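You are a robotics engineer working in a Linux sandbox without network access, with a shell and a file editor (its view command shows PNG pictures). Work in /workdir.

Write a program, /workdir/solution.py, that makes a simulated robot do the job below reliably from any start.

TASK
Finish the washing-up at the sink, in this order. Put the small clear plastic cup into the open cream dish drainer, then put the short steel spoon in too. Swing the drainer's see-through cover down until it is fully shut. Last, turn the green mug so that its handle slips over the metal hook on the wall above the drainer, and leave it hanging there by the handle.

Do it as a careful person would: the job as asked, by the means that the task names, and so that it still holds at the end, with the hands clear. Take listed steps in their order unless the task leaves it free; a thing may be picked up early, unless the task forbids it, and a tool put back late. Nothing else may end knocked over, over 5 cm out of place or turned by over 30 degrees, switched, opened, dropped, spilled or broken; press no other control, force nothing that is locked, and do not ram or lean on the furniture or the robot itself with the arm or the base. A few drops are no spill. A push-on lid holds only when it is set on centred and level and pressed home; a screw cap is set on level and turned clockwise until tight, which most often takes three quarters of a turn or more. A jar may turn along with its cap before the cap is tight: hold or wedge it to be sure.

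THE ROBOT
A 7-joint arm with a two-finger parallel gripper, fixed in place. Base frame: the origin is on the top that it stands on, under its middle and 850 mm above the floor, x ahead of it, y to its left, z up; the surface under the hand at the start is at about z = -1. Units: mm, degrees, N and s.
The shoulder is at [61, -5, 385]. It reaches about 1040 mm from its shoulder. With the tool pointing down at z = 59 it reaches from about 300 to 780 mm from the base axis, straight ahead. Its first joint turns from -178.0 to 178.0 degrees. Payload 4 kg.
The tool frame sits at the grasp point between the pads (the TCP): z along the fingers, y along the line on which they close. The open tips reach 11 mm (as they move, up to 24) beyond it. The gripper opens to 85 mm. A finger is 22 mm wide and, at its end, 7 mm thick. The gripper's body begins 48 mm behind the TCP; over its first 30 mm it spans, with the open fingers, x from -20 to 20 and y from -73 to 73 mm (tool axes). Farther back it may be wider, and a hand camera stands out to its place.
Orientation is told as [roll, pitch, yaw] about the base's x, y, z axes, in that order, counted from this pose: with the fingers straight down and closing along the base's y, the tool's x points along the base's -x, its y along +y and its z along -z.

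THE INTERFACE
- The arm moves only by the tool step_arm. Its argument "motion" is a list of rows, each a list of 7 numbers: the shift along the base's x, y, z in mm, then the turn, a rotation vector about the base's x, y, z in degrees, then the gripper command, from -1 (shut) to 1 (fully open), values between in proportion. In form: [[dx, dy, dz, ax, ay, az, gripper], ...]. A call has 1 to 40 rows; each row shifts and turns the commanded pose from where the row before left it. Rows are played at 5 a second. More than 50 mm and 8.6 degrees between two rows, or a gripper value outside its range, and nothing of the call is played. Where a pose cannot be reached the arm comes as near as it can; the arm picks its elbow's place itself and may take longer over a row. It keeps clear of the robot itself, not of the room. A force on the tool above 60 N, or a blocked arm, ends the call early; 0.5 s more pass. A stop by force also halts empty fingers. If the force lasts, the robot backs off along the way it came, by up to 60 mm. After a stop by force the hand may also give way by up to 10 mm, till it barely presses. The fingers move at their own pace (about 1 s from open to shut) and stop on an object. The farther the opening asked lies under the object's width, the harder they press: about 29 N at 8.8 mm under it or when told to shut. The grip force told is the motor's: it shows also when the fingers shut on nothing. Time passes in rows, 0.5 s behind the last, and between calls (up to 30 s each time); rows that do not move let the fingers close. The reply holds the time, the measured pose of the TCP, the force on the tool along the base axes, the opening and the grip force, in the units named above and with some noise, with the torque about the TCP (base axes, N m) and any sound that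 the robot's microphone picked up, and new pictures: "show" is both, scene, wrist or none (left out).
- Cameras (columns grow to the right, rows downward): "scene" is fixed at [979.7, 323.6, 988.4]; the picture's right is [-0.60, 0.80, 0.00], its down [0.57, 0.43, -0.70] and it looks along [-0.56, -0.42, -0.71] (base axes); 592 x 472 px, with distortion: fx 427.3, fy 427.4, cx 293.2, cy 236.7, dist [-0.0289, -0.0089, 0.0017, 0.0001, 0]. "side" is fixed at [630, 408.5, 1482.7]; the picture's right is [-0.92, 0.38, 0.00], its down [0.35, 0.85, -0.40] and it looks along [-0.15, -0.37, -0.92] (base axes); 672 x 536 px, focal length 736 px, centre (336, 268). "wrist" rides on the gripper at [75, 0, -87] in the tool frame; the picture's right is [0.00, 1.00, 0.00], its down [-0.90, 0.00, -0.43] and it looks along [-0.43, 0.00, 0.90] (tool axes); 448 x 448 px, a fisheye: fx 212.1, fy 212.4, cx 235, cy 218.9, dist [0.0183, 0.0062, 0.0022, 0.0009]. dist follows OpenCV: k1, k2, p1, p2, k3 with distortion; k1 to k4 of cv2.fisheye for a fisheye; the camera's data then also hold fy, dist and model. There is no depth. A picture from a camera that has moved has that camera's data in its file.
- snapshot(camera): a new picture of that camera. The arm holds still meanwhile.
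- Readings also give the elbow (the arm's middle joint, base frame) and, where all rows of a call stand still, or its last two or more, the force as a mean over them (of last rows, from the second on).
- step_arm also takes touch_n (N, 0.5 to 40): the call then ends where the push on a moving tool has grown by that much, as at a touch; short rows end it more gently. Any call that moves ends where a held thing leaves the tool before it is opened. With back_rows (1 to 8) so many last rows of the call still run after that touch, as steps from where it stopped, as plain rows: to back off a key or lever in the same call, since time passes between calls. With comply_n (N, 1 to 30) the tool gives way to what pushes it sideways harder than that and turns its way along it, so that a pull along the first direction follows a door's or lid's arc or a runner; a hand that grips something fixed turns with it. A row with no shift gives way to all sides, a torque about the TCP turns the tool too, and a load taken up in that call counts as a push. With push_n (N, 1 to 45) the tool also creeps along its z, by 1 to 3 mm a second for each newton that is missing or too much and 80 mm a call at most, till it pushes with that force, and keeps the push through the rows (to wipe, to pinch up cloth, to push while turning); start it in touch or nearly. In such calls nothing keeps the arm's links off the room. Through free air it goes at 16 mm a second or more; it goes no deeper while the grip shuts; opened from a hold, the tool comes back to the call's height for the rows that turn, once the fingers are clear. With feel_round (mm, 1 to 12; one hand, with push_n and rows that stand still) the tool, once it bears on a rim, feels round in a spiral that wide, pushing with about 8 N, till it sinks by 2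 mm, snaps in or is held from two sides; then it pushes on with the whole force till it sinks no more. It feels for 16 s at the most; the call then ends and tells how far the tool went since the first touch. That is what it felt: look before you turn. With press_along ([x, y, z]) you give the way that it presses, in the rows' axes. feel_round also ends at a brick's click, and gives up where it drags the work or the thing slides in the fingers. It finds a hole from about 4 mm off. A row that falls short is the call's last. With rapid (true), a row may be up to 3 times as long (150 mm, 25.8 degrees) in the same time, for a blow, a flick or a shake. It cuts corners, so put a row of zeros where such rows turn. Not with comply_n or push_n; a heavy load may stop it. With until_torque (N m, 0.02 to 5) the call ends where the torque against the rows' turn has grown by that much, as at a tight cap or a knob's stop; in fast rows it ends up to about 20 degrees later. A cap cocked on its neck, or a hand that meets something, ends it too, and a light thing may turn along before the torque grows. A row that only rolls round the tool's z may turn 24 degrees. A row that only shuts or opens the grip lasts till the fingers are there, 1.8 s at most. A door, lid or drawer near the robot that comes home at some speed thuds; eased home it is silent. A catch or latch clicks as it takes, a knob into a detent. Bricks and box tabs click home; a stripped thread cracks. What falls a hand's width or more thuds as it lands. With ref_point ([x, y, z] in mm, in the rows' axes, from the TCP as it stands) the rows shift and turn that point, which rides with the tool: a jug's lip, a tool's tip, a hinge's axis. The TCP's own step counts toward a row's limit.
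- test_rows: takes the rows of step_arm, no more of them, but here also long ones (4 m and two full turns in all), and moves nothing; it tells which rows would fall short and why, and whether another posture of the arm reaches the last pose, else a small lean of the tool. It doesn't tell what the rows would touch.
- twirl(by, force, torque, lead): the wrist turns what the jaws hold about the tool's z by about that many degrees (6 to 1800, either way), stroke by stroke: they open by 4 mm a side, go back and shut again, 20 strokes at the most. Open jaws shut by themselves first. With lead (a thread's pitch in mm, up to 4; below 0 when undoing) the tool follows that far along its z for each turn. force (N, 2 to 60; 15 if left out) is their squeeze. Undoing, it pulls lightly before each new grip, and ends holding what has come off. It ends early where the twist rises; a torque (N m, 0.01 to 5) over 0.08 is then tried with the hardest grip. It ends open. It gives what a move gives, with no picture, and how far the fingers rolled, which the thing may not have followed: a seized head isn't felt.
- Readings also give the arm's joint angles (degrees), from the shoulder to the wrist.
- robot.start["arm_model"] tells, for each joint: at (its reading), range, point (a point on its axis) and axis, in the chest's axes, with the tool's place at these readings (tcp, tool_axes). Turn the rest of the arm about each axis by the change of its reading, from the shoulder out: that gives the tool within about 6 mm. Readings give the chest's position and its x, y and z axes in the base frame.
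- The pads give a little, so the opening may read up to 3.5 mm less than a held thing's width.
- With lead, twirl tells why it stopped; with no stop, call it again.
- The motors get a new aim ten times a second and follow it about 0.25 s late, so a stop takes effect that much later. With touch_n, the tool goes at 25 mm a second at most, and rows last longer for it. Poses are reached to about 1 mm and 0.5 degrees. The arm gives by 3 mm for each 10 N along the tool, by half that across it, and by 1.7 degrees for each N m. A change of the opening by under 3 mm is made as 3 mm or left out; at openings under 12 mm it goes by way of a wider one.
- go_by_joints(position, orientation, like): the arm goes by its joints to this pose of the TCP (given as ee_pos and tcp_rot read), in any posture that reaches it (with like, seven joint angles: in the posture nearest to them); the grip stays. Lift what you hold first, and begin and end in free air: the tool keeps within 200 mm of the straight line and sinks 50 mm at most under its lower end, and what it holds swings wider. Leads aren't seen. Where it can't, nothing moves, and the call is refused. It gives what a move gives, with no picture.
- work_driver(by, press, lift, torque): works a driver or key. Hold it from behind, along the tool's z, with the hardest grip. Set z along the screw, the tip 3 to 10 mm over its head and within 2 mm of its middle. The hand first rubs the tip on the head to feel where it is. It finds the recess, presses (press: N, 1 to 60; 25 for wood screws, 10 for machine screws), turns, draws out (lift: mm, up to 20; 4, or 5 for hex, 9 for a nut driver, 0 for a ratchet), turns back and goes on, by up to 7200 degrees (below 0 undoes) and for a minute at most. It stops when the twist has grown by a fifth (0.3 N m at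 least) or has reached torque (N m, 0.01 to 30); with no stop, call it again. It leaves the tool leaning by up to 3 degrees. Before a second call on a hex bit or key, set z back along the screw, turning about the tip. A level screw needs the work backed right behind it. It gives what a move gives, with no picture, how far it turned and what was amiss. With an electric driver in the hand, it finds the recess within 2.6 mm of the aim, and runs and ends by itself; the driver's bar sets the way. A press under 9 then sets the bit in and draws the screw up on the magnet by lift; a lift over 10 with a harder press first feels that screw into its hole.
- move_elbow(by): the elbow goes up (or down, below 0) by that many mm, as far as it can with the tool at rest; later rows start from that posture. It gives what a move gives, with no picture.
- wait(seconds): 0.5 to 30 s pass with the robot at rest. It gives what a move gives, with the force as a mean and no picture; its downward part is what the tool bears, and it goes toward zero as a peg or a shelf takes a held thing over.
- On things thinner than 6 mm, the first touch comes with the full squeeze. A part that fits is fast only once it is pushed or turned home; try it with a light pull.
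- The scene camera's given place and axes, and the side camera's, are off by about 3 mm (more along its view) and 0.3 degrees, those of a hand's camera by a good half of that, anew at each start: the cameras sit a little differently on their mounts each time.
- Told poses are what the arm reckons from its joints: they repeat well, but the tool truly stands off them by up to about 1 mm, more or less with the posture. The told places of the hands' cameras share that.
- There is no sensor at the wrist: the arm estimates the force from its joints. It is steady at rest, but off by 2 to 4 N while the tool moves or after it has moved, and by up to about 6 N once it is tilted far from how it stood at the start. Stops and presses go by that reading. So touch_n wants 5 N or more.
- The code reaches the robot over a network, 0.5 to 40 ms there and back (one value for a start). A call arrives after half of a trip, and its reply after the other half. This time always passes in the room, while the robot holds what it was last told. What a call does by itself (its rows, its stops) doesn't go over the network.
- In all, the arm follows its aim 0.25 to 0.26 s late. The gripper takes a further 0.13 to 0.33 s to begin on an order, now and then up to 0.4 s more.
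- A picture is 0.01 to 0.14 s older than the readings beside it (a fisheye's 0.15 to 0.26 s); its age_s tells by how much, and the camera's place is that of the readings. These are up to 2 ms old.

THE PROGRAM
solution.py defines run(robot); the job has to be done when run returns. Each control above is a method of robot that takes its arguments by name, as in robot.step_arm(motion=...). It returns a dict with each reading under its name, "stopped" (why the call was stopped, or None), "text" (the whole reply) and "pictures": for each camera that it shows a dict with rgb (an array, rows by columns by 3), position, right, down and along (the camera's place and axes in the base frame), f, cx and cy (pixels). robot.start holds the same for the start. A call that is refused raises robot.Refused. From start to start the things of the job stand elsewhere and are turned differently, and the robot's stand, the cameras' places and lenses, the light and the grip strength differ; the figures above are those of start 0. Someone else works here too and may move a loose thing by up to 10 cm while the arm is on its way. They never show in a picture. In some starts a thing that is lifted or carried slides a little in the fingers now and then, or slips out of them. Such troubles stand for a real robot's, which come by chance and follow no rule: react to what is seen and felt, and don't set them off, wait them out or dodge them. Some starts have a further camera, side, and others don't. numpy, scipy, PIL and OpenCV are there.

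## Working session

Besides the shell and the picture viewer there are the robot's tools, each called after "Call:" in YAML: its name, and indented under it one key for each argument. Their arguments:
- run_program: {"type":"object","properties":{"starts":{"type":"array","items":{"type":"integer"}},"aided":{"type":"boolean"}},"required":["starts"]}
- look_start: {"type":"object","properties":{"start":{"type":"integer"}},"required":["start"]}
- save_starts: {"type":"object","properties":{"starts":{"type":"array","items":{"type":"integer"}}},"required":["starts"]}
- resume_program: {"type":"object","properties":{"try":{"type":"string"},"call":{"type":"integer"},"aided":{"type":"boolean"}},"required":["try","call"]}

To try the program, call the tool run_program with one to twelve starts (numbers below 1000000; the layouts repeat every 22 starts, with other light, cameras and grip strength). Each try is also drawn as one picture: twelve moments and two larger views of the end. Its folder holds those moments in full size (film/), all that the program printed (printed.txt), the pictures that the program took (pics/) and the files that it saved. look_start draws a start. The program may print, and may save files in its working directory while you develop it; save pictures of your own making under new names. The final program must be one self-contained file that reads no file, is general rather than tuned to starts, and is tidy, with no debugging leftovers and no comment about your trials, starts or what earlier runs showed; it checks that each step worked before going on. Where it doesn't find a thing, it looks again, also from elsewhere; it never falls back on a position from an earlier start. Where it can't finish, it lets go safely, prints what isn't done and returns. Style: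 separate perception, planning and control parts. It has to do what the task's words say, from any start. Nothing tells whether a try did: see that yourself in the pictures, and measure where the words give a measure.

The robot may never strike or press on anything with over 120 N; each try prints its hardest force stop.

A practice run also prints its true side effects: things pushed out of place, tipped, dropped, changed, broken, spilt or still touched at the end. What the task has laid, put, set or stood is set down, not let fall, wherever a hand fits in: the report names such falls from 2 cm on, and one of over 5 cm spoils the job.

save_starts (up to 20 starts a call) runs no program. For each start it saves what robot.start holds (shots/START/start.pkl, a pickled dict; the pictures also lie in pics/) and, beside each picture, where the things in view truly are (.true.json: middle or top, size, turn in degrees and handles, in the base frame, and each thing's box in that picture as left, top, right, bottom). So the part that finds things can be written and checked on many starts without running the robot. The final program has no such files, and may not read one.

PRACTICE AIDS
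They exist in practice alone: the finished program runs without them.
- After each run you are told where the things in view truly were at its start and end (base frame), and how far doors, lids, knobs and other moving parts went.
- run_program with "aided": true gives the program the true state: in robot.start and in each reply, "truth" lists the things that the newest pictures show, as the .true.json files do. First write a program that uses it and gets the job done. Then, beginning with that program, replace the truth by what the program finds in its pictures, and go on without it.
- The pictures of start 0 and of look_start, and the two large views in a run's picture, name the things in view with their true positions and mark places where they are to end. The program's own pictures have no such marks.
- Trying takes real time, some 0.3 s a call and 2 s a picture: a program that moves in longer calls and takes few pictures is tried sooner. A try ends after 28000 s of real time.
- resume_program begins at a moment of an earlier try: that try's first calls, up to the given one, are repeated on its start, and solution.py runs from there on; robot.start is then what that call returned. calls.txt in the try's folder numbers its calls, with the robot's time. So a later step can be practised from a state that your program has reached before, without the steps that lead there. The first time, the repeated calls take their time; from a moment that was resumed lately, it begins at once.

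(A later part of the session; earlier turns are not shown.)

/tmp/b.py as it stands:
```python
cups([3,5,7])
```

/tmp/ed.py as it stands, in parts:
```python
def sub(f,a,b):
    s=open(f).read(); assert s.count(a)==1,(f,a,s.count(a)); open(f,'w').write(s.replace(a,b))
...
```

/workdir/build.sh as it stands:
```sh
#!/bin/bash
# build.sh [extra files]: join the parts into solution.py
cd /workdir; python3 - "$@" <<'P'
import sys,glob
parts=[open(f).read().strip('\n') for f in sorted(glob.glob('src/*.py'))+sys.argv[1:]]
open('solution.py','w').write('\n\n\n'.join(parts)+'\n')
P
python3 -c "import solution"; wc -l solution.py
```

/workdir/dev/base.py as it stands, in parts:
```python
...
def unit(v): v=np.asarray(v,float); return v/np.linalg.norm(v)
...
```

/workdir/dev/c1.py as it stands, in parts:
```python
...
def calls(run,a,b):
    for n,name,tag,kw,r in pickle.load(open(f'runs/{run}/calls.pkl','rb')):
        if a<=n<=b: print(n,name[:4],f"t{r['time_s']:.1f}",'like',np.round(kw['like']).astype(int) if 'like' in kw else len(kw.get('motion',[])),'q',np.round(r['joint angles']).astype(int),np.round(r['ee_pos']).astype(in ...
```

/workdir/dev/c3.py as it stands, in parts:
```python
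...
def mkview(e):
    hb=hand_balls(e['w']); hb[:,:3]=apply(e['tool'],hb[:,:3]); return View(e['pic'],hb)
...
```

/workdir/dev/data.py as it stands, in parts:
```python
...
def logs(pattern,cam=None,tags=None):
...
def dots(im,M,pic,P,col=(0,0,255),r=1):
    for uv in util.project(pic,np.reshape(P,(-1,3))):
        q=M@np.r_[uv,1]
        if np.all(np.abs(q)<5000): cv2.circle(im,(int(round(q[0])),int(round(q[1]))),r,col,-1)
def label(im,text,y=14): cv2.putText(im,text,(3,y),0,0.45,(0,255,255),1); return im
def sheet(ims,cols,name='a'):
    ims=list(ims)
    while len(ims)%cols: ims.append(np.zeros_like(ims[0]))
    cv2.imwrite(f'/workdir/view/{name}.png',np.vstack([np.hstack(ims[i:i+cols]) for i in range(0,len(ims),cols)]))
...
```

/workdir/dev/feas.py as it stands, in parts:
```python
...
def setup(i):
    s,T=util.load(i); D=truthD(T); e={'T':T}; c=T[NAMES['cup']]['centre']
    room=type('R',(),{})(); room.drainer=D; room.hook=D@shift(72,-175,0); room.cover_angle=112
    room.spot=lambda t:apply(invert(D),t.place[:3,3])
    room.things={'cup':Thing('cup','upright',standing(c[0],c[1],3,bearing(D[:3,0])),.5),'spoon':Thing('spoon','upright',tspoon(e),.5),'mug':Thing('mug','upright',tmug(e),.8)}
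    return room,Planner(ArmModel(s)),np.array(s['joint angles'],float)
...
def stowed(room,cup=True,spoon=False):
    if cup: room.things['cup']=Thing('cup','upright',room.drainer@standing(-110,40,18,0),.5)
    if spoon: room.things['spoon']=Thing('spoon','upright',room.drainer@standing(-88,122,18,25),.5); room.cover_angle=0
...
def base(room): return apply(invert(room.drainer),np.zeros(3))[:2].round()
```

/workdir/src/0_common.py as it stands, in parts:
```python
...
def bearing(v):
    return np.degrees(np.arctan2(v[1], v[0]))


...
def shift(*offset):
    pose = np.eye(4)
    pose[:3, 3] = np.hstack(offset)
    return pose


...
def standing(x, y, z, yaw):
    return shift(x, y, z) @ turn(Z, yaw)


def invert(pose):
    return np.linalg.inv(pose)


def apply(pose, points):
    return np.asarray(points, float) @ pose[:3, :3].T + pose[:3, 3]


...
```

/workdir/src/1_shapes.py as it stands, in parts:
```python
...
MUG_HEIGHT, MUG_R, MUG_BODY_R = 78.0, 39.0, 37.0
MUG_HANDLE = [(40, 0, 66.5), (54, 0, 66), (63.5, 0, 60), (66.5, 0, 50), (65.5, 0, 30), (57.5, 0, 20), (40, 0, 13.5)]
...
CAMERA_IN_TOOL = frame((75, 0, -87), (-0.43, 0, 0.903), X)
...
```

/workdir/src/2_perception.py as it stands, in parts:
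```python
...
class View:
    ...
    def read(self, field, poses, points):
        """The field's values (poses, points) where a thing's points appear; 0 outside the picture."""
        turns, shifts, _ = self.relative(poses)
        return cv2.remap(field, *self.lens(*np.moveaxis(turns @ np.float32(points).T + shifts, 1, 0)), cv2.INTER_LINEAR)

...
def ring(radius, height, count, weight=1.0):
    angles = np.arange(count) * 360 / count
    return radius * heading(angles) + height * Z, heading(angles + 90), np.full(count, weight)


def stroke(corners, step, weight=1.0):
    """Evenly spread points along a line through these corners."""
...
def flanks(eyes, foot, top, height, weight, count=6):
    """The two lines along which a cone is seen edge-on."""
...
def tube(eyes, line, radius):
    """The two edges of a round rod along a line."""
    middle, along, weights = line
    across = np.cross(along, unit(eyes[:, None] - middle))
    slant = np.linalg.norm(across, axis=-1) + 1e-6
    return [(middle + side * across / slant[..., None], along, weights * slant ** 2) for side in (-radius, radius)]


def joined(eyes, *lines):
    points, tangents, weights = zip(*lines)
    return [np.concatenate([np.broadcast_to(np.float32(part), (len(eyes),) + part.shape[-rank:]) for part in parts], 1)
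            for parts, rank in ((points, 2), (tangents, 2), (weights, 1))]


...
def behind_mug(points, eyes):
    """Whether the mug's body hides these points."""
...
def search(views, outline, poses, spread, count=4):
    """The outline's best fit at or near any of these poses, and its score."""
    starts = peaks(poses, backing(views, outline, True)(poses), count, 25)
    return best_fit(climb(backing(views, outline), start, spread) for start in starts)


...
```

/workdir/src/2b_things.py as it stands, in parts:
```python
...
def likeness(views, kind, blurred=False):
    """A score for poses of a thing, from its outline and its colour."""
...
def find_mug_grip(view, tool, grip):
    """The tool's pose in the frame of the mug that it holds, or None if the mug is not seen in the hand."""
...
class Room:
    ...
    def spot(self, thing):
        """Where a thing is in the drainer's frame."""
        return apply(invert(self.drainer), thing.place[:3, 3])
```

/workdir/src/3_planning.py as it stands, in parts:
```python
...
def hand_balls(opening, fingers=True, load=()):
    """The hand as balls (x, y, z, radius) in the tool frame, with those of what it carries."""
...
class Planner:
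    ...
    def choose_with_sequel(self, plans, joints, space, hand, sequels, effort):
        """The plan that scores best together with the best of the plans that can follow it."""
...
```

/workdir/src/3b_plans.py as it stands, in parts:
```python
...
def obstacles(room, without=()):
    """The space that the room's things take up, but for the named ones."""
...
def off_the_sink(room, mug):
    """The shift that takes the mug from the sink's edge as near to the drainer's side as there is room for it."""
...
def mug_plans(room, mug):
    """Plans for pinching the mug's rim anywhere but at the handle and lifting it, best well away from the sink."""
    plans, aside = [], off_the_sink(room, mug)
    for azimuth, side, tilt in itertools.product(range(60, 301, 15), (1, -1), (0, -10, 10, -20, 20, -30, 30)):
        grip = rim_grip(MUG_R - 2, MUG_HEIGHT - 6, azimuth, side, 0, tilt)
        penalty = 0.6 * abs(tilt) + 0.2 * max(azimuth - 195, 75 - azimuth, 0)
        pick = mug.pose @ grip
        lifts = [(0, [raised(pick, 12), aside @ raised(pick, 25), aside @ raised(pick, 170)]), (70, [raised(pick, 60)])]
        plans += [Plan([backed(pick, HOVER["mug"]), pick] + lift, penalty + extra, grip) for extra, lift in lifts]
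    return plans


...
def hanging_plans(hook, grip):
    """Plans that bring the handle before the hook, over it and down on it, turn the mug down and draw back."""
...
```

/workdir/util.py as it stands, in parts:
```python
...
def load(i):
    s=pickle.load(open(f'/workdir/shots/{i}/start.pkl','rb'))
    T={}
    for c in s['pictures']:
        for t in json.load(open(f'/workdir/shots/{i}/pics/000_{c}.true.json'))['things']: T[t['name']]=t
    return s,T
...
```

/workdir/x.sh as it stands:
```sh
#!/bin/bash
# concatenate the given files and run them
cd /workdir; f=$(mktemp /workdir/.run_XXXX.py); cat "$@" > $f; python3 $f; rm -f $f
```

```bash
cd /workdir && ./build.sh && ls runs | tail -40 && cat dev/data.py && cat P.sh two.sh && cat dev/p30.py && ls dev
```

```text
1706 solution.py
013_start6
014_start2
015_start0
016_start0
017_start0
017_start10
017_start11
017_start12
017_start13
017_start14
017_start15
017_start16
017_start17
017_start7
017_start8
017_start9
018_start30
018_start31
018_start32
018_start33
018_start34
018_start35
018_start36
018_start37
019_start40
019_start41
019_start42
019_start43
019_start44
019_start45
019_start46
019_start47
019_start48
019_start49
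019_start50
019_start51
020_start43
020_start47
020_start51
021_start51
import pickle,glob,time,util
np.set_printoptions(precision=1,suppress=True,linewidth=220)
NAMES={'cup':'clear plastic cup','spoon':'short steel spoon','mug':'enamel mug','cover':'drainer cover'}
def logs(pattern,cam=None,tags=None):
    for f in sorted(glob.glob(f'/workdir/runs/{pattern}/log.pkl')):
        L=pickle.load(open(f,'rb')); run=f.split('/')[-2]; st=int(run.split('start')[1]); T={}
        for k,l in enumerate(L):
            for t in l.get('truth') or []: T[t['name']]=t
            if (cam is None or l['cam']==cam) and (tags is None or l['tag'] in tags):
                e=dict(l); e['T']=dict(T); e['live']={t['name'] for t in l.get('truth') or []}; e['id']=f'{run}:{k}:{l["tag"]}'; e['start']=st
                p=shift(l['ee']); p[:3,:3]=Rotation.from_euler('xyz',l['rot'],degrees=True).as_matrix()@np.diag([-1.,1,-1]); e['tool']=p
                yield e
def truthD(T):
    c=T['drainer cover']; return standing(c['pivot'][0],c['pivot'][1],0,bearing(c['axis']))
def crop(pic,P,half,size=400,stretch=True):
    uv=util.project(pic,np.asarray(P,float)); s=size/(2*half)
    M=np.array([[s,0,size/2-s*uv[0]],[0,s,size/2-s*uv[1]]]); im=cv2.warpAffine(np.ascontiguousarray(pic['rgb'][...,::-1]),M,(size,size),flags=cv2.INTER_CUBIC)
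    if stretch:
        lo,hi=np.percentile(im,[3,97]); im=np.clip((im.astype(float)-lo)/(hi-lo+1)*235+10,0,255).astype(np.uint8)
    return im,M
def dots(im,M,pic,P,col=(0,0,255),r=1):
    for uv in util.project(pic,np.reshape(P,(-1,3))):
        q=M@np.r_[uv,1]
        if np.all(np.abs(q)<5000): cv2.circle(im,(int(round(q[0])),int(round(q[1]))),r,col,-1)
def label(im,text,y=14): cv2.putText(im,text,(3,y),0,0.45,(0,255,255),1); return im
def sheet(ims,cols,name='a'):
    ims=list(ims)
    while len(ims)%cols: ims.append(np.zeros_like(ims[0]))
    cv2.imwrite(f'/workdir/view/{name}.png',np.vstack([np.hstack(ims[i:i+cols]) for i in range(0,len(ims),cols)]))
def mkview(e):
    hb=hand_balls(e['w']); hb[:,:3]=apply(e['tool'],hb[:,:3]); return View(e['pic'],hb)
def startviews(i):
    s,T=util.load(i); m=ArmModel(s); c,r=m.balls(np.array([s['joint angles']],float),hand_balls(85)); B=np.column_stack([c[0],r])
    return {k:View(p,B) for k,p in s['pictures'].items()},T,s
def perr(D,p):
    d=invert(D)@p; return np.r_[d[:3,3],bearing(d[:3,0])]
def tspoon(e):
    t=e['T'][NAMES['spoon']]; c=t['centre']; return standing(c[0],c[1],c[2]-4,t['yaw']+90)
def tmug(e):
    t=e['T'][NAMES['mug']]; c=np.array(t['centre'],float); return standing(*(c-15.5*heading(t['yaw'])-39*Z),t['yaw'])
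#!/bin/bash
cd /workdir; ./x.sh src/0_common.py src/1_shapes.py src/2*.py src/3_planning.py src/3b_plans.py dev/data.py "$@"
#!/bin/bash
# two.sh files... : runs /tmp/a.py and /tmp/b.py side by side after these files
cd /workdir; (OMP_NUM_THREADS=1 ./P.sh "$@" /tmp/a.py > /tmp/a.txt 2>&1 & OMP_NUM_THREADS=1 ./P.sh "$@" /tmp/b.py > /tmp/b.txt 2>&1; wait); cat /tmp/a.txt /tmp/b.txt | sed 's/  */ /g'
def toolof(r):
    p=shift(r['ee_pos']); p[:3,:3]=Rotation.from_euler('xyz',r['tcp_rot'],degrees=True).as_matrix()@np.diag([-1.,1,-1]); return p
for run in sorted(glob.glob('runs/017_*')):
    run=run.split('/')[-1]; C=pickle.load(open(f'runs/{run}/calls.pkl','rb')); L=list(logs(run,'wrist'))
    for e in L:
        if not e['tag'].endswith('present_mug'): continue
        hov=[l for l in L if l['tag']=='hang_mug.take' and l['n']<e['n']][-1]
        g=[c for c in C if c[2]=='hang_mug.take' and c[0]<e['n']][-1]; grip=invert(tmug(hov))@toolof(g[4])
        v=mkview(e); c=e['T'][NAMES['mug']]['centre']; out=[]
        for p in (np.eye(4),turn(Y,12),turn(Y,-20),shift(4,0,-5)@turn(Y,6)):
            f=find_mug_grip(v,e['tool'],grip@p)
            out.append(None if f is None else (apply(e['tool']@invert(f),(15.5,0,39))-c).round(1))
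        print(e['id'][:16],*out,'score %.2f'%likeness([v],KINDS['mug'])((e['tool']@invert(f))[None])[0],'nominal',apply(e['tool']@invert(grip),(15.5,0,39))-c,flush=True)
base.py
c1.py
c2.py
c3.py
c4.py
c5.py
c6.py
common_test.py
data.py
debug.py
e1.py
e2.py
e3.py
e4.py
e5.py
e6.py
e7.py
e8.py
e9.py
exp.py
f1.py
f2.py
f3.py
f4.py
f5.py
f6.py
f7.py
feas.py
flow1.py
g1.py
h1.py
h2.py
inject.py
kin.py
m1.py
mock.py
model.py
models.py
p1.py
p10.py
p11.py
p12.py
p13.py
p14.py
p15.py
p16.py
p17.py
p18.py
p19.py
p2.py
p20.py
p21.py
p22.py
p23.py
p24.py
p25.py
p26.py
p27.py
p28.py
p29.py
p3.py
p30.py
p31.py
p32.py
p33.py
p34.py
p4.py
p5.py
p6.py
p7.py
p8.py
p9.py
perc_v0.py
spy.py
t1.py
t2.py
t3.py
t4.py
t5.py
t6.py
t7.py
t8.py
t9.py
```

```bash
cd /workdir && grep -n "hang_mug" runs/020_start51/debug.txt | head -60 | cut -c1-200; cat start0/pics/000_scene.true.json 2>/dev/null | head -50; ls shots | head -50
```

```text
49:# 82 t184 pic 10 hang_mug.look_at_hook.look_from w34.7
51:# 86 t194 pic 11 hang_mug.measure_hook.look_at_hook.look_from w34.7
55:# 91 t207 pic 12 hang_mug.take.locate.look_round.look_from w34.7
58:# 95 t216 pic 13 hang_mug.take w34.7
60:# 97 t220 step hang_mug.take D [306.6 130.9  75.1] F [0.0, -0.2, 0.4] w 34.7 free
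62:# 105 t238 pic 14 hang_mug.present_mug w2.7
65:# 109 t244 step hang_mug.thread D [ 71.6 -41.3 538.7] F [0.3, 2.5, -2.4] w 2.7 free
66:# 110 t246 step hang_mug.thread D [ 71.4 -40.9 500.3] F [0.4, 1.1, -2.5] w 2.7 free
67:# 111 t249 step hang_mug.thread D [ 71.5 -16.6 500.7] F [0.9, 1.3, -2.4] w 2.7 free
68:# 112 t251 step hang_mug.thread D [ 71.5 -16.5 539.1] F [-0.7, 1.0, -3.3] w 2.7 free
70:# 115 t254 pic 15 hang_mug.present_mug w2.7
73:# 118 t260 step hang_mug.thread D [ 71.2 -48.9 541.6] F [-1.1, 0.4, -3.6] w 2.7 free
74:# 119 t262 step hang_mug.thread D [ 71.1 -49.1 503.6] F [0.2, 1.9, -3.9] w 2.7 free
75:# 120 t265 step hang_mug.thread D [ 72.2 -24.8 503.5] F [-0.9, 1.9, -4.3] w 2.7 free
76:# 121 t267 step hang_mug.thread D [ 72.  -24.9 542.4] F [-0.1, 0.9, -4.0] w 2.7 free
78:# 125 t271 pic 16 hang_mug.present_mug w2.7
81:# 127 t275 step hang_mug.thread D [ 69.9 -38.6 541.7] F [-1.5, 2.0, -2.2] w 2.7 free
82:# 128 t278 step hang_mug.thread D [ 70.  -38.8 503.5] F [-0.7, 1.9, -1.6] w 2.7 free
83:# 129 t280 step hang_mug.thread D [ 71.  -14.3 504. ] F [0.6, 0.7, -2.5] w 2.7 free
84:# 130 t282 step hang_mug.thread D [ 70.6 -14.5 542.1] F [-0.5, 1.1, -3.0] w 2.7 free
86:# 134 t286 pic 17 hang_mug.present_mug w2.7
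89:# 136 t290 step hang_mug.thread D [ 61.2 -43.9 542.8] F [-0.2, 2.5, -4.1] w 2.7 free
90:# 137 t293 step hang_mug.thread D [ 61.2 -44.3 504.6] F [-1.7, 1.7, -1.8] w 2.7 free
91:# 138 t296 step hang_mug.thread D [ 62.3 -20.2 504.5] F [0.4, 1.0, -3.7] w 2.7 free
92:# 139 t298 step hang_mug.thread D [ 62.4 -19.7 543. ] F [1.0, 1.3, -2.0] w 2.7 free
94:# 143 t302 pic 18 hang_mug.present_mug w2.7
97:# 145 t306 step hang_mug.thread D [ 77.4 -43.9 542.9] F [-0.4, 0.3, -2.3] w 2.7 free
98:# 146 t309 step hang_mug.thread D [ 77.4 -44.  503.8] F [-2.2, 2.2, -2.4] w 2.7 free
99:# 147 t311 step hang_mug.thread D [ 78.1 -19.8 504.4] F [0.3, 3.0, -4.5] w 2.7 free
100:# 148 t313 step hang_mug.thread D [ 77.6 -19.3 543.4] F [-0.5, 1.0, -3.9] w 2.7 free
103:# 161 t347 pic 19 hang_mug.look_at_hook.look_from w33.9
105:# 165 t356 pic 20 hang_mug.measure_hook.look_at_hook.look_from w33.9
109:# 170 t369 pic 21 hang_mug.take.locate.look_round.look_from w33.9
112:# 174 t382 pic 22 hang_mug.take w33.9
114:# 176 t385 step hang_mug.take D [303.1 135.7  75.2] F [-0.7, 1.6, -2.1] w 33.9 free
116:# 184 t402 pic 23 hang_mug.present_mug w2.7
119:# 188 t409 step hang_mug.thread D [ 70.8 -39.4 541.4] F [0.1, 1.2, -3.5] w 2.7 free
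120:# 189 t411 step hang_mug.thread D [ 71. -39. 503.] F [0.1, 2.2, -1.7] w 2.7 free
121:# 190 t414 step hang_mug.thread D [ 71.6 -15.1 502.7] F [-0.4, 1.4, -3.9] w 2.7 free
122:# 191 t416 step hang_mug.thread D [ 72.2 -14.8 541.8] F [0.3, 1.6, -3.7] w 2.7 free
124:# 195 t420 pic 24 hang_mug.present_mug w2.7
127:# 199 t426 step hang_mug.thread D [ 69.5 -43.  541.3] F [0.2, 1.0, -2.8] w 2.7 free
128:# 200 t428 step hang_mug.thread D [ 70.  -43.2 503.3] F [0.7, 1.3, -2.3] w 2.7 free
129:# 201 t431 step hang_mug.thread D [ 70.3 -19.5 502.4] F [0.0, -0.1, -3.3] w 2.7 free
130:# 202 t433 step hang_mug.thread D [ 70.  -18.7 541.1] F [0.0, 0.6, -3.0] w 2.7 free
132:# 206 t437 pic 25 hang_mug.present_mug w2.7
135:# 208 t441 step hang_mug.thread D [ 68.8 -32.3 541.8] F [0.0, 2.6, -1.8] w 2.7 free
136:# 209 t444 step hang_mug.thread D [ 68.8 -32.5 503.1] F [1.7, 1.6, -2.8] w 2.7 free
137:# 210 t447 step hang_mug.thread D [ 70.   -7.8 503.4] F [0.9, 0.7, -2.7] w 2.7 free
138:# 211 t449 step hang_mug.thread D [ 69.2  -8.2 541.7] F [-1.7, 1.0, -2.5] w 2.7 free
140:# 215 t452 pic 26 hang_mug.present_mug w2.7
143:# 217 t457 step hang_mug.thread D [ 59.8 -37.6 540.5] F [-0.1, 1.8, -1.6] w 2.7 free
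144:# 218 t459 step hang_mug.thread D [ 59.9 -37.6 502.3] F [0.7, 1.1, -1.5] w 2.7 free
145:# 219 t462 step hang_mug.thread D [ 60.6 -13.  502.7] F [-1.2, 1.7, -3.7] w 2.7 free
146:# 220 t464 step hang_mug.thread D [ 60.6 -13.  540.9] F [0.4, 2.5, -2.0] w 2.7 free
148:# 223 t467 pic 27 hang_mug.present_mug w2.7
151:# 225 t472 step hang_mug.thread D [ 76.6 -37.9 542.5] F [0.7, 1.2, -2.0] w 2.7 free
152:# 226 t474 step hang_mug.thread D [ 77.1 -37.7 503.9] F [-0.6, 0.8, -2.6] w 2.7 free
153:# 227 t477 step hang_mug.thread D [ 77.7 -13.4 503.5] F [-0.3, 0.8, -1.4] w 2.7 free
154:# 228 t479 step hang_mug.thread D [ 78.  -13.6 542.8] F [-0.9, -0.3, -1.9] w 2.7 free
0
1
10
11
12
13
14
15
16
17
18
19
2
20
21
22
23
24
25
26
27
3
4
5
6
7
8
9
```

```bash
cd /workdir && sed -n 50,72p runs/020_start51/debug.txt | cut -c1-220; cat > dev/mg.py <<'E'
import re
def toolof(r):
    p=shift(r['ee_pos']); p[:3,:3]=Rotation.from_euler('xyz',r['tcp_rot'],degrees=True).as_matrix()@np.diag([-1.,1,-1]); return p
def held(pattern,first=True):
    """(entry, nominal grip) for pictures of the mug in the hand"""
    for f in sorted(glob.glob(f'runs/{pattern}/calls.pkl')):
        run=f.split('/')[1]; C=pickle.load(open(f,'rb')); L=list(logs(run,'wrist')); txt=open(f'runs/{run}/debug.txt').read().split('\n'); last=None
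        for e in L:
            if not e['tag'].endswith('present_mug'): continue
            hov=[l for l in L if l['tag']=='hang_mug.take' and l['n']<e['n']][-1]
            if first and hov['n']==last: continue
            last=hov['n']
            i=[k for k,l in enumerate(txt) if l.startswith(f"# {hov['n']} ")][0]
            m=re.search(r'track_thing upright [\d.]+ \[(.*?)\] yaw (-?\d+)',' '.join(txt[i+1:i+3]))
            if not m: continue
            mug=hov['drainer']@standing(*map(float,m.group(1).split()),float(m.group(2)))
            g=[c for c in C if c[2]=='hang_mug.take' and c[0]<e['n']][-1]
            yield e,invert(mug)@toolof(g[4])
def mugdots(im,M,e,pose,col):
    P=np.vstack([ring(MUG_R,MUG_HEIGHT,60)[0],stroke(MUG_HANDLE,3)[0],ring(MUG_BODY_R-2,5,40)[0]])
    dots(im,M,e['pic'],apply(pose,P),col,1)
E
cat > /tmp/a.py <<'E'
H=list(held('0[12][07-9]_*')); print(len(H))
ims=[]
for e,g in H:
    f=find_mug_grip(mkview(e),e['tool'],g)
    az=bearing(g[:3,3]); side=np.sign(g[:3,0]@np.cross(Z,unit(g[:3,3]*[1,1,0])))
    tilt=np.degrees(np.arcsin(g[:3,2]@np.cross(Z,unit(g[:3,3]*[1,1,0]))))
    d=invert(g)@f if f is not None else None
    print(e['id'][:15],'az %.0f side %d tilt %.0f'%(az%360,side,tilt),None if f is None else (d[:3,3].round(0),Rotation.from_matrix(d[:3,:3]).as_rotvec(degrees=True).round(0)),'w',e['w'])
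E
./P.sh dev/mg.py /tmp/a.py
```

```text
     mug_hangs False (0.0s)
# 86 t194 pic 11 hang_mug.measure_hook.look_at_hook.look_from w34.7
     refine_hook [704.4  70.3   1.8] 44.7 0.54 (0.2s)
     find_hook [699.9  74.5   1.7] 44.8 0.46 (0.2s)
     refine_hook [697.8  77.4   1.8] 44.7 0.45 (0.4s)
# 91 t207 pic 12 hang_mug.take.locate.look_round.look_from w34.7
     find_thing mug upright 0.84 [281.6 105.8   3. ] yaw -164 (0.2s)
     choose_with_sequel n5 score 547 pen 9 q [ 46  69  20  37 -13  67 -35] grip [-31.3 -19.7  71.9] [-0.1  0.2 -1. ]  (3.6s)
# 95 t216 pic 13 hang_mug.take w34.7
     track_thing upright 0.89 [280.9 104.2   3. ] yaw -165 (0.1s)
# 97 t220 step hang_mug.take D [306.6 130.9  75.1] F [0.0, -0.2, 0.4] w 34.7 free
     choose n8 score 264 pen 0 q [ 86  43 119 123  71 -75 -60] grip [-31.3 -19.7  71.9] [-0.1  0.2 -1. ] (20, 28) (0.3s)
# 105 t238 pic 14 hang_mug.present_mug w2.7
     find_mug_grip [-28.6 -21.2  78. ] 129.6 (0.3s)
     choose n8 score 292 pen 5 q [ 88  42 121 118  79 -73 -58] grip [-28.6 -21.2  78. ] [-0.1  0.2 -1. ] (22, 35) (0.4s)
# 109 t244 step hang_mug.thread D [ 71.6 -41.3 538.7] F [0.3, 2.5, -2.4] w 2.7 free
# 110 t246 step hang_mug.thread D [ 71.4 -40.9 500.3] F [0.4, 1.1, -2.5] w 2.7 free
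# 111 t249 step hang_mug.thread D [ 71.5 -16.6 500.7] F [0.9, 1.3, -2.4] w 2.7 free
# 112 t251 step hang_mug.thread D [ 71.5 -16.5 539.1] F [-0.7, 1.0, -3.3] w 2.7 free
     choose n8 score 293 pen 5 q [ 88  40 119 118  80 -70 -57] grip [-28.6 -21.2  78. ] [-0.1  0.2 -1. ] (22, 35) (0.3s)
# 115 t254 pic 15 hang_mug.present_mug w2.7
     find_mug_grip [-23.7 -24.9  79.7] 133.2 (0.3s)
     choose n8 score 253 pen 12 q [ 87  37 118 113  87 -70 -61] grip [-23.7 -24.9  79.7] [-0.2  0.2 -1. ] (25, 42) (0.4s)Traceback (most recent call last):
  File "/workdir/.run_oQiT.py", line 1300, in <module>
    H=list(held('0[12][07-9]_*')); print(len(H))
  File "/workdir/.run_oQiT.py", line 1285, in held
    run=f.split('/')[1]; C=pickle.load(open(f,'rb')); L=list(logs(run,'wrist')); txt=open(f'runs/{run}/debug.txt').read().split('\n'); last=None
                                                                                     ~~~~^^^^^^^^^^^^^^^^^^^^^^^^^
FileNotFoundError: [Errno 2] No such file or directory: 'runs/017_start0/debug.txt'
```

```bash
cd /workdir && sed -i "s#glob.glob(f'runs/{pattern}/calls.pkl')#glob.glob(f'runs/{pattern}/debug.txt')#; s#C=pickle.load(open(f,'rb')); L=list(logs(run,'wrist'))#C=pickle.load(open(f'runs/{run}/calls.pkl','rb')); L=list(logs(run,'wrist'))#" dev/mg.py && ./P.sh dev/mg.py /tmp/a.py
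```

```text
21
018_start32:17: az 105 side -1 tilt -0 (array([ 1.,  1., -0.]), array([-2., -2., -2.])) w 5.6
018_start33:16: az 238 side 1 tilt 10 (array([ 0., -0.,  2.]), array([ 2.,  0., -6.])) w 2.9
018_start36:17: az 105 side 1 tilt -0 (array([-1., -2.,  1.]), array([ 1., -2., -1.])) w 2.9
018_start37:19: az 75 side 1 tilt -0 (array([5., 2., 2.]), array([-1., -4., -2.])) w 3.2
019_start40:13: az 209 side 1 tilt 10 (array([-0.,  1.,  3.]), array([ 1., -2.,  1.])) w 5.2
019_start41:13: az 105 side -1 tilt -0 (array([0., 0., 2.]), array([-2., -0., -4.])) w 4.3
019_start42:18: az 91 side -1 tilt 0 (array([ 4., -2., -6.]), array([2., 1., 5.])) w 7.1
019_start44:13: az 223 side 1 tilt 10 (array([-1.,  1.,  2.]), array([ 0., -2.,  1.])) w 8.0
019_start45:13: az 104 side -1 tilt -0 (array([-2.,  0., -0.]), array([-2., -0., -7.])) w 2.8
019_start46:13: az 105 side 1 tilt -0 (array([-1., -1.,  1.]), array([ 1., -0., -3.])) w 4.0
019_start47:19: az 240 side -1 tilt -0 (array([2., 1., 3.]), array([-3.,  2., -1.])) w 4.7
019_start48:14: az 120 side -1 tilt 0 (array([2., 1., 1.]), array([-1., -3.,  7.])) w 2.9
019_start49:17: az 117 side -1 tilt 10 (array([1., 2., 3.]), array([ 2., -1.,  9.])) w 2.8
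019_start50:13: az 135 side -1 tilt -0 (array([ 2.,  1., -1.]), array([-2., -0.,  3.])) w 7.1
019_start51:13: az 212 side -1 tilt -10 (array([-0.,  1., -6.]), array([-1., -3., -9.])) w 2.7
020_start43:14: az 125 side -1 tilt -20 (array([ 0.,  1., -0.]), array([-1.,  1., -1.])) w 6.0
020_start51:14: az 211 side -1 tilt -10 (array([-2.,  2., -6.]), array([-1.,  3., -9.])) w 2.7
020_start51:23: az 212 side -1 tilt -10 (array([-0.,  2., -6.]), array([-1.,  0., -8.])) w 2.7
020_start51:32: az 211 side -1 tilt -10 (array([-2.,  2., -6.]), array([ -0.,  -5., -10.])) w 2.7
020_start51:41: az 211 side -1 tilt -10 (array([ 1.,  2., -2.]), array([-1., -1., -1.])) w 3.9
020_start51:50: az 211 side -1 tilt -10 (array([ 2.,  2., -2.]), array([-1., -1., -2.])) w 4.3
```

```bash
cd /workdir && cat > /tmp/a.py <<'E'
H=list(held('0[12][07-9]_*'))
ims=[]
for k in (16,19,14,4,11,6):
    e,g=H[k]; v=mkview(e); f=find_mug_grip(v,e['tool'],g)
    im=cv2.resize(np.ascontiguousarray(e['pic']['rgb'][...,::-1]),None,fx=1.4,fy=1.4,interpolation=cv2.INTER_CUBIC); M=np.array([[1.4,0,0.2],[0,1.4,0.2]])
    mugdots(im,M,e,e['tool']@invert(g),(0,0,255)); mugdots(im,M,e,e['tool']@invert(f),(0,255,255))
    ims.append(label(im[130:],e['id']))
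sheet(ims,3)
E
./P.sh dev/mg.py /tmp/a.py
```

```text
(no output)
```

View /workdir/view/a.png

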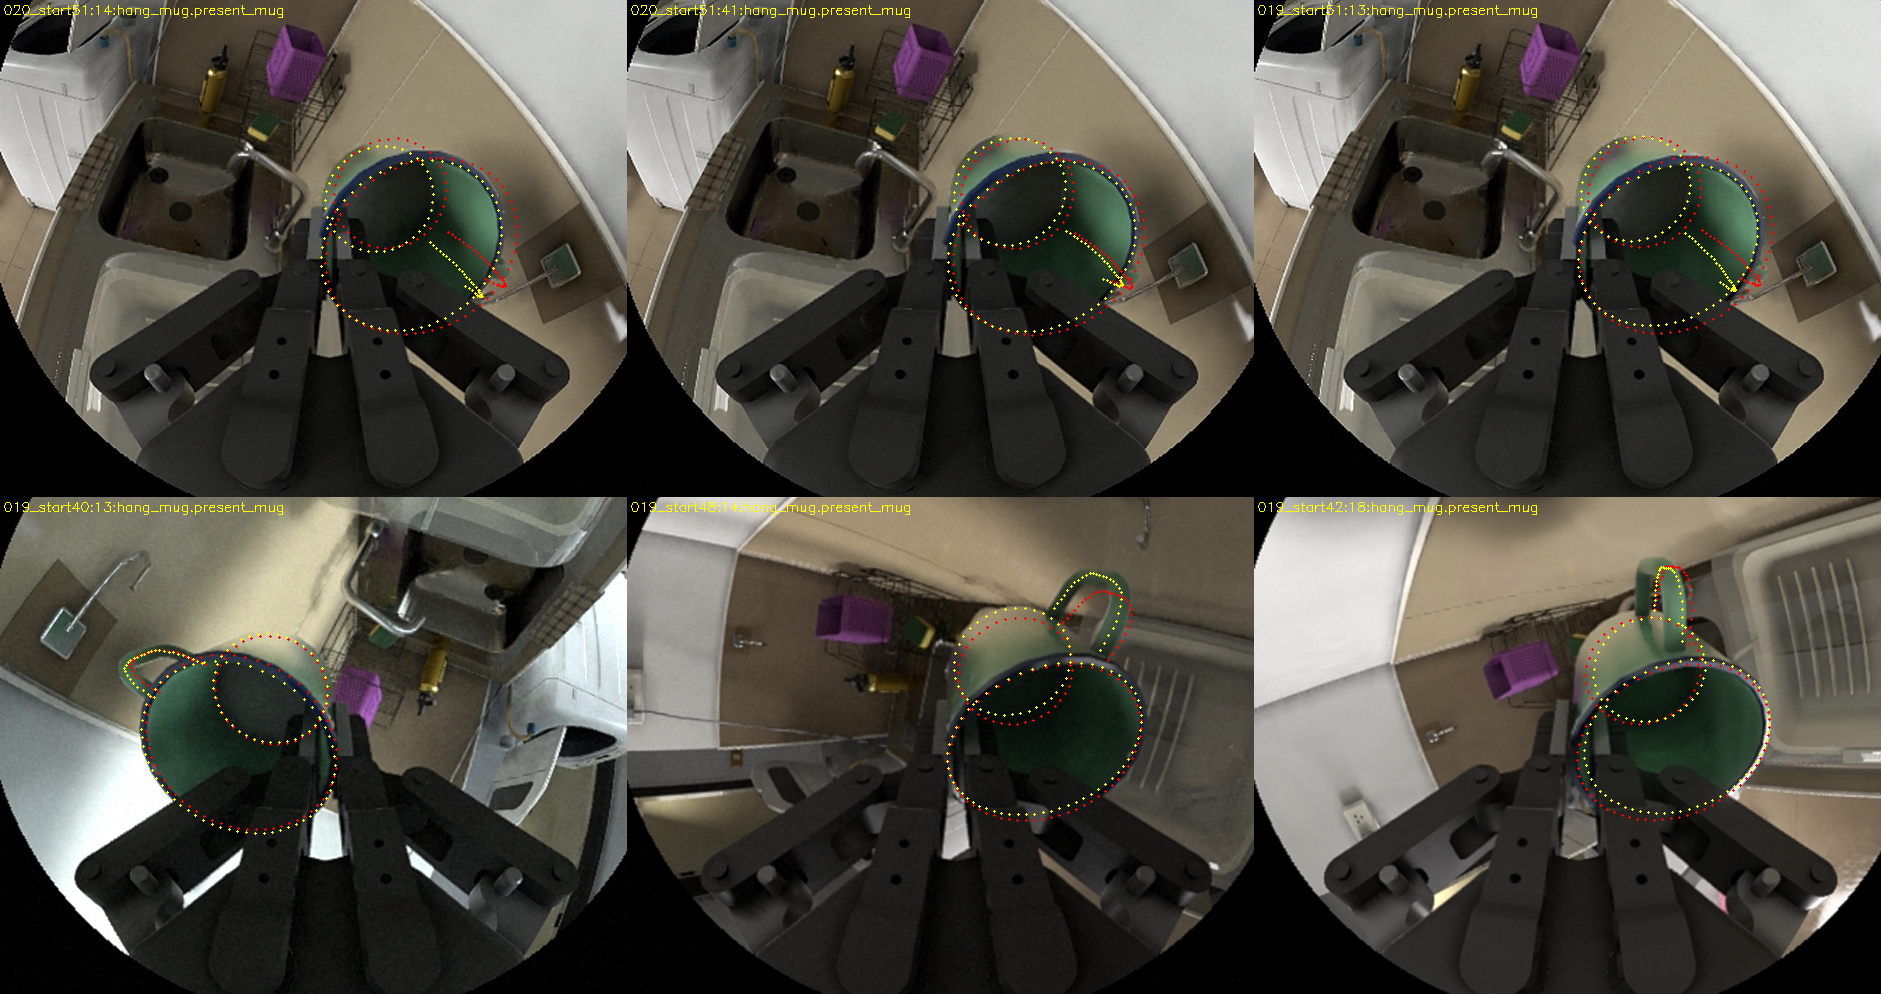

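```bash
cd /workdir && cat dev/feas.py dev/f6.py dev/f7.py; cat /tmp/ed.py; grep -h "hang_mug.thread" runs/01[789]*/debug.txt | awk '{print $NF}' | sort | uniq -c
```

```text
import sys
def setup(i):
    s,T=util.load(i); D=truthD(T); e={'T':T}; c=T[NAMES['cup']]['centre']
    room=type('R',(),{})(); room.drainer=D; room.hook=D@shift(72,-175,0); room.cover_angle=112
    room.spot=lambda t:apply(invert(D),t.place[:3,3])
    room.things={'cup':Thing('cup','upright',standing(c[0],c[1],3,bearing(D[:3,0])),.5),'spoon':Thing('spoon','upright',tspoon(e),.5),'mug':Thing('mug','upright',tmug(e),.8)}
    return room,Planner(ArmModel(s)),np.array(s['joint angles'],float)
def handclear(plan,space,hand,n=None):
    poses=np.array(plan.poses[:n]); poses=np.concatenate([poses,(poses[1:]+poses[:-1])/2])
    c=hand[:,:3]@poses[:,:3,:3].transpose(0,2,1)+poses[:,None,:3,3]; return space.gaps(c,hand[:,3]).min()
def study(room,P,q,name):
    t0=time.time(); t=room.things[name]; H=HANDLING[name,t.rest]; plans=H.plans(room,t); space=obstacles(room,[name]); hand=hand_balls(H.opening)
    if not plans: return 'no plans'
    seq=(lambda p:hanging_plans(room.hook,p.grip)) if name=='mug' else (lambda p:lowering_plans(room.drainer,t,p))
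    try:
        p=P.choose_with_sequel(plans,q,space,hand,seq,.6); return f'ok  {"direct" if len(p.poses)>3 else "joints"} score {p.score:.0f} pen {p.penalty:.0f} goal {p.goal[:2,3] if p.goal is not None else 0} {bearing(p.goal[:3,0]) if p.goal is not None else 0:.0f} {time.time()-t0:.0f}s'
    except Impasse:
        dt=time.time()-t0
        g2=np.array([handclear(p,space,hand,2) for p in plans]); g=np.array([handclear(p,space,hand) for p in plans]); sq=np.array([bool(P.hopeful(seq(p),space,hand)) for p in plans])
        return f"BAD plans {len(plans)} pickclear {(g2>0).sum()} (best {g2.max():.0f}) allclear {(g>0).sum()} seqclear {sq.sum()} both {(sq&(g>0)).sum()} {dt:.0f}s"
def stowed(room,cup=True,spoon=False):
    if cup: room.things['cup']=Thing('cup','upright',room.drainer@standing(-110,40,18,0),.5)
    if spoon: room.things['spoon']=Thing('spoon','upright',room.drainer@standing(-88,122,18,25),.5); room.cover_angle=0
def put(room,name,rest,u,v,yaw,z=3): room.things[name]=Thing(name,rest,room.drainer@standing(u,v,z,yaw),.5)
def base(room): return apply(invert(room.drainer),np.zeros(3))[:2].round()
for i in range(int(sys.argv[1]) if len(sys.argv)>1 else 0,22):
    room,P,q=setup(i); a=study(room,P,q,'cup'); stowed(room); b=study(room,P,q,'spoon')
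    print(i,base(room),a[4:],'|',b[4:],flush=True)
def mugs(ids):
    for i in ids:
        room,P,q=setup(i); stowed(room,True,True); m=room.things['mug']; a=off_the_sink(room,m)
        print(i,base(room),room.spot(m).round(),round(bearing((invert(room.drainer)@m.place)[:3,0])),'shift',round(np.linalg.norm(a[:3,3])),study(room,P,q,'mug')[4:],flush=True)
def cups(ids):
    rng=np.random.default_rng(ids[0])
    for i in ids:
      for u,v in ((-65,-52),(-125,-45),(-40,-20),(-100,-64)):
        room,P,q=setup(i); stowed(room,True,True); room.cover_angle=112; put(room,'cup','upright',u,v,0,18)
        print(i,base(room),u,v,study(room,P,q,'cup')[:110],flush=True)
def sub(f,a,b):
    s=open(f).read(); assert s.count(a)==1,(f,a,s.count(a)); open(f,'w').write(s.replace(a,b))
def between(f,a,b,new):
    s=open(f).read(); i=s.index(a); j=s.index(b,i); open(f,'w').write(s[:i]+new+s[j:])
     41 free
     16 touched
```

```bash
cd /workdir && cat > /tmp/m.py <<'E'
H=list(held('0[12][07-9]_*')); V=[mkview(e) for e,g in H]
def outl(r,b,h):
    def f(eyes):
        floor, floor_along, floor_weights = ring(MUG_BODY_R - 2, 5, 24, 0.5)
        rays = eyes[:, None] - floor
        mouth = floor + rays * ((MUG_HEIGHT - 5) / np.maximum(rays[..., 2:], 1))
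        foot, foot_along, foot_weights = ring(MUG_BODY_R, 2, 24, 0.5)
        handle, along, weights = stroke(MUG_HANDLE, 6)
        return joined(eyes, *tube(eyes,ring(r, h, 40,0.6),b), flanks(eyes, MUG_BODY_R, MUG_BODY_R, MUG_HEIGHT, 0.5),
                  (floor, floor_along, floor_weights * (np.hypot(mouth[..., 0], mouth[..., 1]) < MUG_R - 4)),
                  (foot, foot_along, foot_weights * ~behind_mug(1.04 * foot, eyes)),
                  *tube(eyes, (handle, along, weights * ~behind_mug(handle, eyes)), 3.5))
    return f
def test(r,b,h):
    KINDS['mug'].outline=outl(r,b,h); S=[];Dv=[]
    for (e,g),v in list(zip(H,V))[:18]:
        f=find_mug_grip(v,e['tool'],g); S.append(likeness([v],KINDS['mug'])((e['tool']@invert(f))[None])[0]); d=invert(g)@f
        side=np.sign((invert(g)@np.array([0,0,72,1]))[1])
        Dv.append(np.r_[d[:3,3]*[1,side,1],Rotation.from_matrix(d[:3,:3]).as_rotvec(degrees=True)*[side,1,1]])
    print(r,b,h,'score %.3f'%np.mean(S),np.mean(Dv,0),np.std(Dv,0),flush=True)
E
cat > /tmp/a.py <<'E'
for r,b in itertools.product((36,37,38),(1.2,1.7)): test(r,b,78-b)
E
cat > /tmp/b.py <<'E'
for r,b in itertools.product((36,37,38),(2.2,2.7)): test(r,b,78-b)
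E
./two.sh dev/mg.py /tmp/m.py
```

```text
36 1.2 76.8 score 0.592 [-1.2 -0.1 1.2 -0.9 2.6 0.9] [2.5 1.8 3.7 3.5 4.9 3.7]
36 1.7 76.3 score 0.583 [-1.2 -0.2 1.3 -0.9 2.6 1.8] [2.7 1.9 3.8 3.5 4.8 3.2]
37 1.2 76.8 score 0.606 [ 0.1 0.4 1.9 -1.5 1. 0.9] [2.8 1.6 2.7 1.5 1.6 4.5]
37 1.7 76.3 score 0.599 [ 0.3 0.2 1.9 -1.5 1.1 1.2] [2.7 1.8 2.7 1.6 1.5 4.3]
38 1.2 76.8 score 0.612 [ 0.3 0.7 1.2 -1.2 0.4 -0.3] [2.4 1.4 2.8 1.2 1.5 4.4]
38 1.7 76.3 score 0.609 [ 0.4 0.7 1.4 -1.1 0.3 -0.1] [2.7 1.3 2.7 1.5 1.4 5. ]
36 2.2 75.8 score 0.558 [-1. -0.6 0.5 -0.7 2.6 0.6] [2.5 2.2 3.3 3.8 5.3 3.6]
36 2.7 75.3 score 0.528 [-0.7 -0.6 0.5 -1.3 2. 0.9] [2.4 1.5 2.9 3.6 5.5 3.4]
37 2.2 75.8 score 0.571 [ 0.2 0.1 1.3 -1.1 1.8 1.1] [2.3 1.6 3.6 3.5 4.9 4.1]
37 2.7 75.3 score 0.538 [-0.1 -0.3 0.7 -1. 1.6 0.4] [2.3 1.5 3. 3.6 5.6 4.2]
38 2.2 75.8 score 0.578 [ 0.7 0.4 0.8 -0.9 1.2 1.1] [2.4 1.3 3.5 3.4 5. 4.3]
38 2.7 75.3 score 0.541 [ 0.7 -0.5 0.1 -1.2 1. 1. ] [2.7 1.5 2.8 3.5 5.3 4.2]
```

```bash
cd /workdir && cat > /tmp/a.py <<'E'
old=KINDS['mug'].outline
for (e,g),v in zip(H,V):
    out=[]
    for o in (old,outl(38,1.4,76.6)):
        KINDS['mug'].outline=o; f=find_mug_grip(v,e['tool'],g); d=invert(g)@f
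        bar=apply(g@invert(f),(67,0,45))-(67,0,45)
        out+=['%.2f'%likeness([v],KINDS['mug'])((e['tool']@invert(f))[None])[0],d[:3,3].round(0),Rotation.from_matrix(d[:3,:3]).as_rotvec(degrees=True).round(0),'bar',bar.round(0),'|']
    eye=apply(g,CAMERA_IN_TOOL[:3,3]); print(e['id'][:15],'hid %.2f'%behind_mug(stroke(MUG_HANDLE,6)[0],eye[None]).mean(),*out)
E
./P.sh dev/mg.py /tmp/m.py /tmp/a.py | sed 's/  */ /g;s/\. / /g;s/\.\]/]/g'
```

```text
018_start32:17: hid 0.00 0.68 [ 1 1 -0] [-2 -2 -2] bar [-1 0 1] | 0.64 [-1 1 3] [-1 0 -1] bar [0 1 1] |
018_start33:16: hid 0.00 0.73 [ 0 -0 2] [ 2 0 -6] bar [ 2 -10 1] | 0.71 [ 1 -1 3] [ 2 -0 -7] bar [ 1 -11 2] |
018_start36:17: hid 0.93 0.58 [-1 -2 1] [ 1 -2 -1] bar [-3 0 -2] | 0.57 [-2 -2 2] [ 2 -0 -3] bar [-5 -3 -0] |
018_start37:19: hid 0.73 0.52 [5 2 2] [-1 -4 -2] bar [ 0 -5 -2] | 0.49 [5 1 4] [ 1 -1 -5] bar [ 1 -8 3] |
019_start40:13: hid 0.07 0.63 [-0 1 3] [ 1 -2 1] bar [0 1 4] | 0.60 [-3 1 4] [ 1 -0 1] bar [1 0 3] |
019_start41:13: hid 0.00 0.63 [0 0 2] [-2 -0 -4] bar [-3 -4 1] | 0.60 [0 0 3] [-1 -0 -4] bar [-3 -4 2] |
019_start42:18: hid 0.00 0.69 [ 4 -2 -6] [2 1 5] bar [-1 2 -6] | 0.65 [ 3 -2 -5] [2 4 5] bar [-2 1 -7] |
019_start44:13: hid 0.00 0.66 [-1 1 2] [ 0 -2 1] bar [1 1 3] | 0.66 [-5 0 3] [ 0 -0 3] bar [2 1 3] |
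019_start45:13: hid 0.00 0.64 [-2 0 -0] [-2 -0 -7] bar [-3 -8 -2] | 0.61 [-2 1 0] [-1 -1 -7] bar [-2 -7 0] |
019_start46:13: hid 1.00 0.57 [-1 -1 1] [ 1 -0 -3] bar [-4 -2 -1] | 0.56 [-0 -2 3] [ 1 -0 -5] bar [-4 -3 2] |
019_start47:19: hid 1.00 0.57 [2 1 3] [-3 2 -1] bar [ 2 -4 1] | 0.51 [1 1 5] [-2 2 0] bar [ 0 -2 4] |
019_start48:14: hid 0.00 0.74 [2 1 1] [-1 -3 7] bar [ 2 11 3] | 0.69 [0 0 2] [-2 -2 6] bar [ 3 10 1] |
019_start49:17: hid 0.00 0.64 [1 2 3] [ 2 -1 9] bar [ 3 15 5] | 0.58 [0 2 3] [ 2 -1 8] bar [ 3 14 4] |
019_start50:13: hid 0.00 0.83 [ 2 1 -1] [-2 -0 3] bar [-1 4 -3] | 0.78 [ 3 -1 -1] [-3 -0 4] bar [-1 4 -5] |
019_start51:13: hid 0.73 0.63 [-0 1 -6] [-1 -3 -9] bar [ -2 -13 -12] | 0.59 [-4 3 -2] [ 0 -0 -9] bar [ -3 -12 -3] |
020_start43:14: hid 0.00 0.72 [ 0 1 -0] [-1 1 -1] bar [-2 1 -3] | 0.71 [0 1 1] [-2 1 -1] bar [-2 1 -2] |
020_start51:14: hid 0.73 0.60 [-2 2 -6] [-1 3 -9] bar [ -2 -15 -7] | 0.57 [ 4 2 -4] [-3 4 5] bar [-2 4 -5] |
020_start51:23: hid 0.73 0.60 [-0 2 -6] [-1 0 -8] bar [ -1 -14 -9] | 0.55 [ 0 3 -3] [-1 2 -2] bar [-2 -6 -4] |
020_start51:32: hid 0.73 0.63 [-2 2 -6] [ -0 -5 -10] bar [ -3 -12 -11] | 0.57 [4 3 1] [-2 -2 7] bar [-4 7 -3] |
020_start51:41: hid 0.73 0.59 [ 1 2 -2] [-1 -1 -1] bar [-2 -3 -5] | 0.57 [ 0 3 -1] [-1 -0 3] bar [-4 4 -2] |
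020_start51:50: hid 0.73 0.59 [ 2 2 -2] [-1 -1 -2] bar [-2 -4 -5] | 0.58 [ 0 3 -0] [-1 -0 2] bar [-3 1 -1] |
```

```bash
cd /workdir && python3 - <<'E'
import sys; sys.path.insert(0,'/tmp')
from ed import *
sub('src/3b_plans.py','''    """Plans for pinching the mug's rim anywhere but at the handle and lifting it, best well away from the sink."""
    plans, aside = [], off_the_sink(room, mug)
''','''    """Plans for pinching the mug's rim, best with the handle in the camera's sight, and lifting it away from the sink."""
    plans, aside, handle = [], off_the_sink(room, mug), stroke(MUG_HANDLE, 6)[0]
''')
sub('src/3b_plans.py','''        penalty = 0.6 * abs(tilt) + 0.2 * max(azimuth - 195, 75 - azimuth, 0)
''','''        hidden = behind_mug(handle, apply(grip, CAMERA_IN_TOOL[None, :3, 3])).mean()
        penalty = 0.6 * abs(tilt) + 0.2 * max(azimuth - 195, 75 - azimuth, 0) + 90 * hidden
''')
E
cat > /tmp/m.py <<'E'
def mugs(ids):
    for i in ids:
        room,P,q=setup(i); stowed(room,True,True); m=room.things['mug']; t0=time.time()
        p=P.choose_with_sequel(mug_plans(room,m),q,obstacles(room,['mug']),hand_balls(34),lambda p:hanging_plans(room.hook,p.grip),.2); g=p.grip
        side=np.sign(g[:3,0]@np.cross(Z,unit(g[:3,3]*[1,1,0]))); tilt=np.degrees(np.arcsin(g[:3,2]@np.cross(Z,unit(g[:3,3]*[1,1,0]))))
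        print(i,base(room),room.spot(m).round(),round(bearing((invert(room.drainer)@m.place)[:3,0])),'az %.0f side %d tilt %.0f'%(bearing(g[:3,3])%360,side,tilt),'hid %.2f'%behind_mug(stroke(MUG_HANDLE,6)[0],apply(g,CAMERA_IN_TOOL[None,:3,3])).mean(),'score %.0f pen %.0f n%d %.0fs'%(p.score,p.penalty,len(p.poses),time.time()-t0),flush=True)
E
echo "mugs(range(11))" > /tmp/a.py; echo "mugs(range(11,22))" > /tmp/b.py; ./two.sh dev/feas.py /tmp/m.py
```

```text
0 [-478. 168.] [266. 48. 3.] 95 az 223 side 1 tilt 10 hid 0.00 score 507 pen 12 n5 3s
1 [-428. 218.] [252. 69. 3.] -90 az 90 side -1 tilt 0 hid 0.00 score 555 pen 0 n5 5s
2 [-428. 268.] [252. 69. 3.] -90 az 105 side -1 tilt 0 hid 0.00 score 559 pen 0 n5 3s
3 [-478. 218.] [283. 36. 3.] -87 az 109 side -1 tilt -20 hid 0.00 score 507 pen 12 n5 5s
4 [-428. 218.] [264. 126. 3.] -103 az 90 side -1 tilt 0 hid 0.00 score 560 pen 0 n5 3s
5 [-428. 168.] [252. 68. 3.] -90 az 92 side -1 tilt -10 hid 0.00 score 550 pen 6 n5 2s
6 [-478. 168.] [252. 69. 3.] -90 az 107 side -1 tilt -10 hid 0.00 score 518 pen 6 n5 3s
7 [-478. 269.] [281. 103. 3.] -164 az 212 side -1 tilt -10 hid 0.73 score 460 pen 75 n5 5s
8 [-428. 218.] [263. 70. 3.] -66 az 75 side -1 tilt 0 hid 0.00 score 540 pen 0 n5 4s
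9 [-428. 218.] [260. 104. 3.] -80 az 120 side -1 tilt 0 hid 0.00 score 553 pen 0 n5 4s
10 [-428. 218.] [260. 86. 3.] -101 az 90 side -1 tilt 0 hid 0.00 score 549 pen 0 n5 4s
11 [-478. 168.] [267. 111. 3.] 81 az 253 side 1 tilt 10 hid 0.00 score 496 pen 18 n5 4s
12 [-428. 268.] [252. 69. 3.] -90 az 105 side -1 tilt 0 hid 0.00 score 559 pen 0 n5 4s
13 [-428. 168.] [264. 104. 3.] -101 az 105 side -1 tilt 0 hid 0.00 score 546 pen 0 n5 4s
14 [-428. 168.] [252. 68. 3.] -90 az 92 side -1 tilt -10 hid 0.00 score 550 pen 6 n5 4s
15 [-428. 268.] [284. 54. 3.] 95 az 223 side 1 tilt 10 hid 0.00 score 471 pen 12 n5 3s
16 [-428. 218.] [284. 45. 3.] 85 az 223 side 1 tilt 10 hid 0.00 score 451 pen 12 n5 2s
17 [-428. 268.] [261. 56. 3.] -92 az 107 side -1 tilt -10 hid 0.00 score 546 pen 6 n5 3s
18 [-428. 218.] [269. 59. 3.] 113 az 223 side 1 tilt 10 hid 0.00 score 507 pen 12 n5 3s
19 [-428. 268.] [252. 69. 3.] -90 az 105 side -1 tilt 0 hid 0.00 score 570 pen 0 n5 3s
20 [-428. 218.] [252. 69. 3.] -90 az 90 side -1 tilt 0 hid 0.00 score 555 pen 0 n5 3s
21 [-478. 218.] [284. 47. 3.] -104 az 124 side -1 tilt -20 hid 0.00 score 475 pen 12 n5 8s
```

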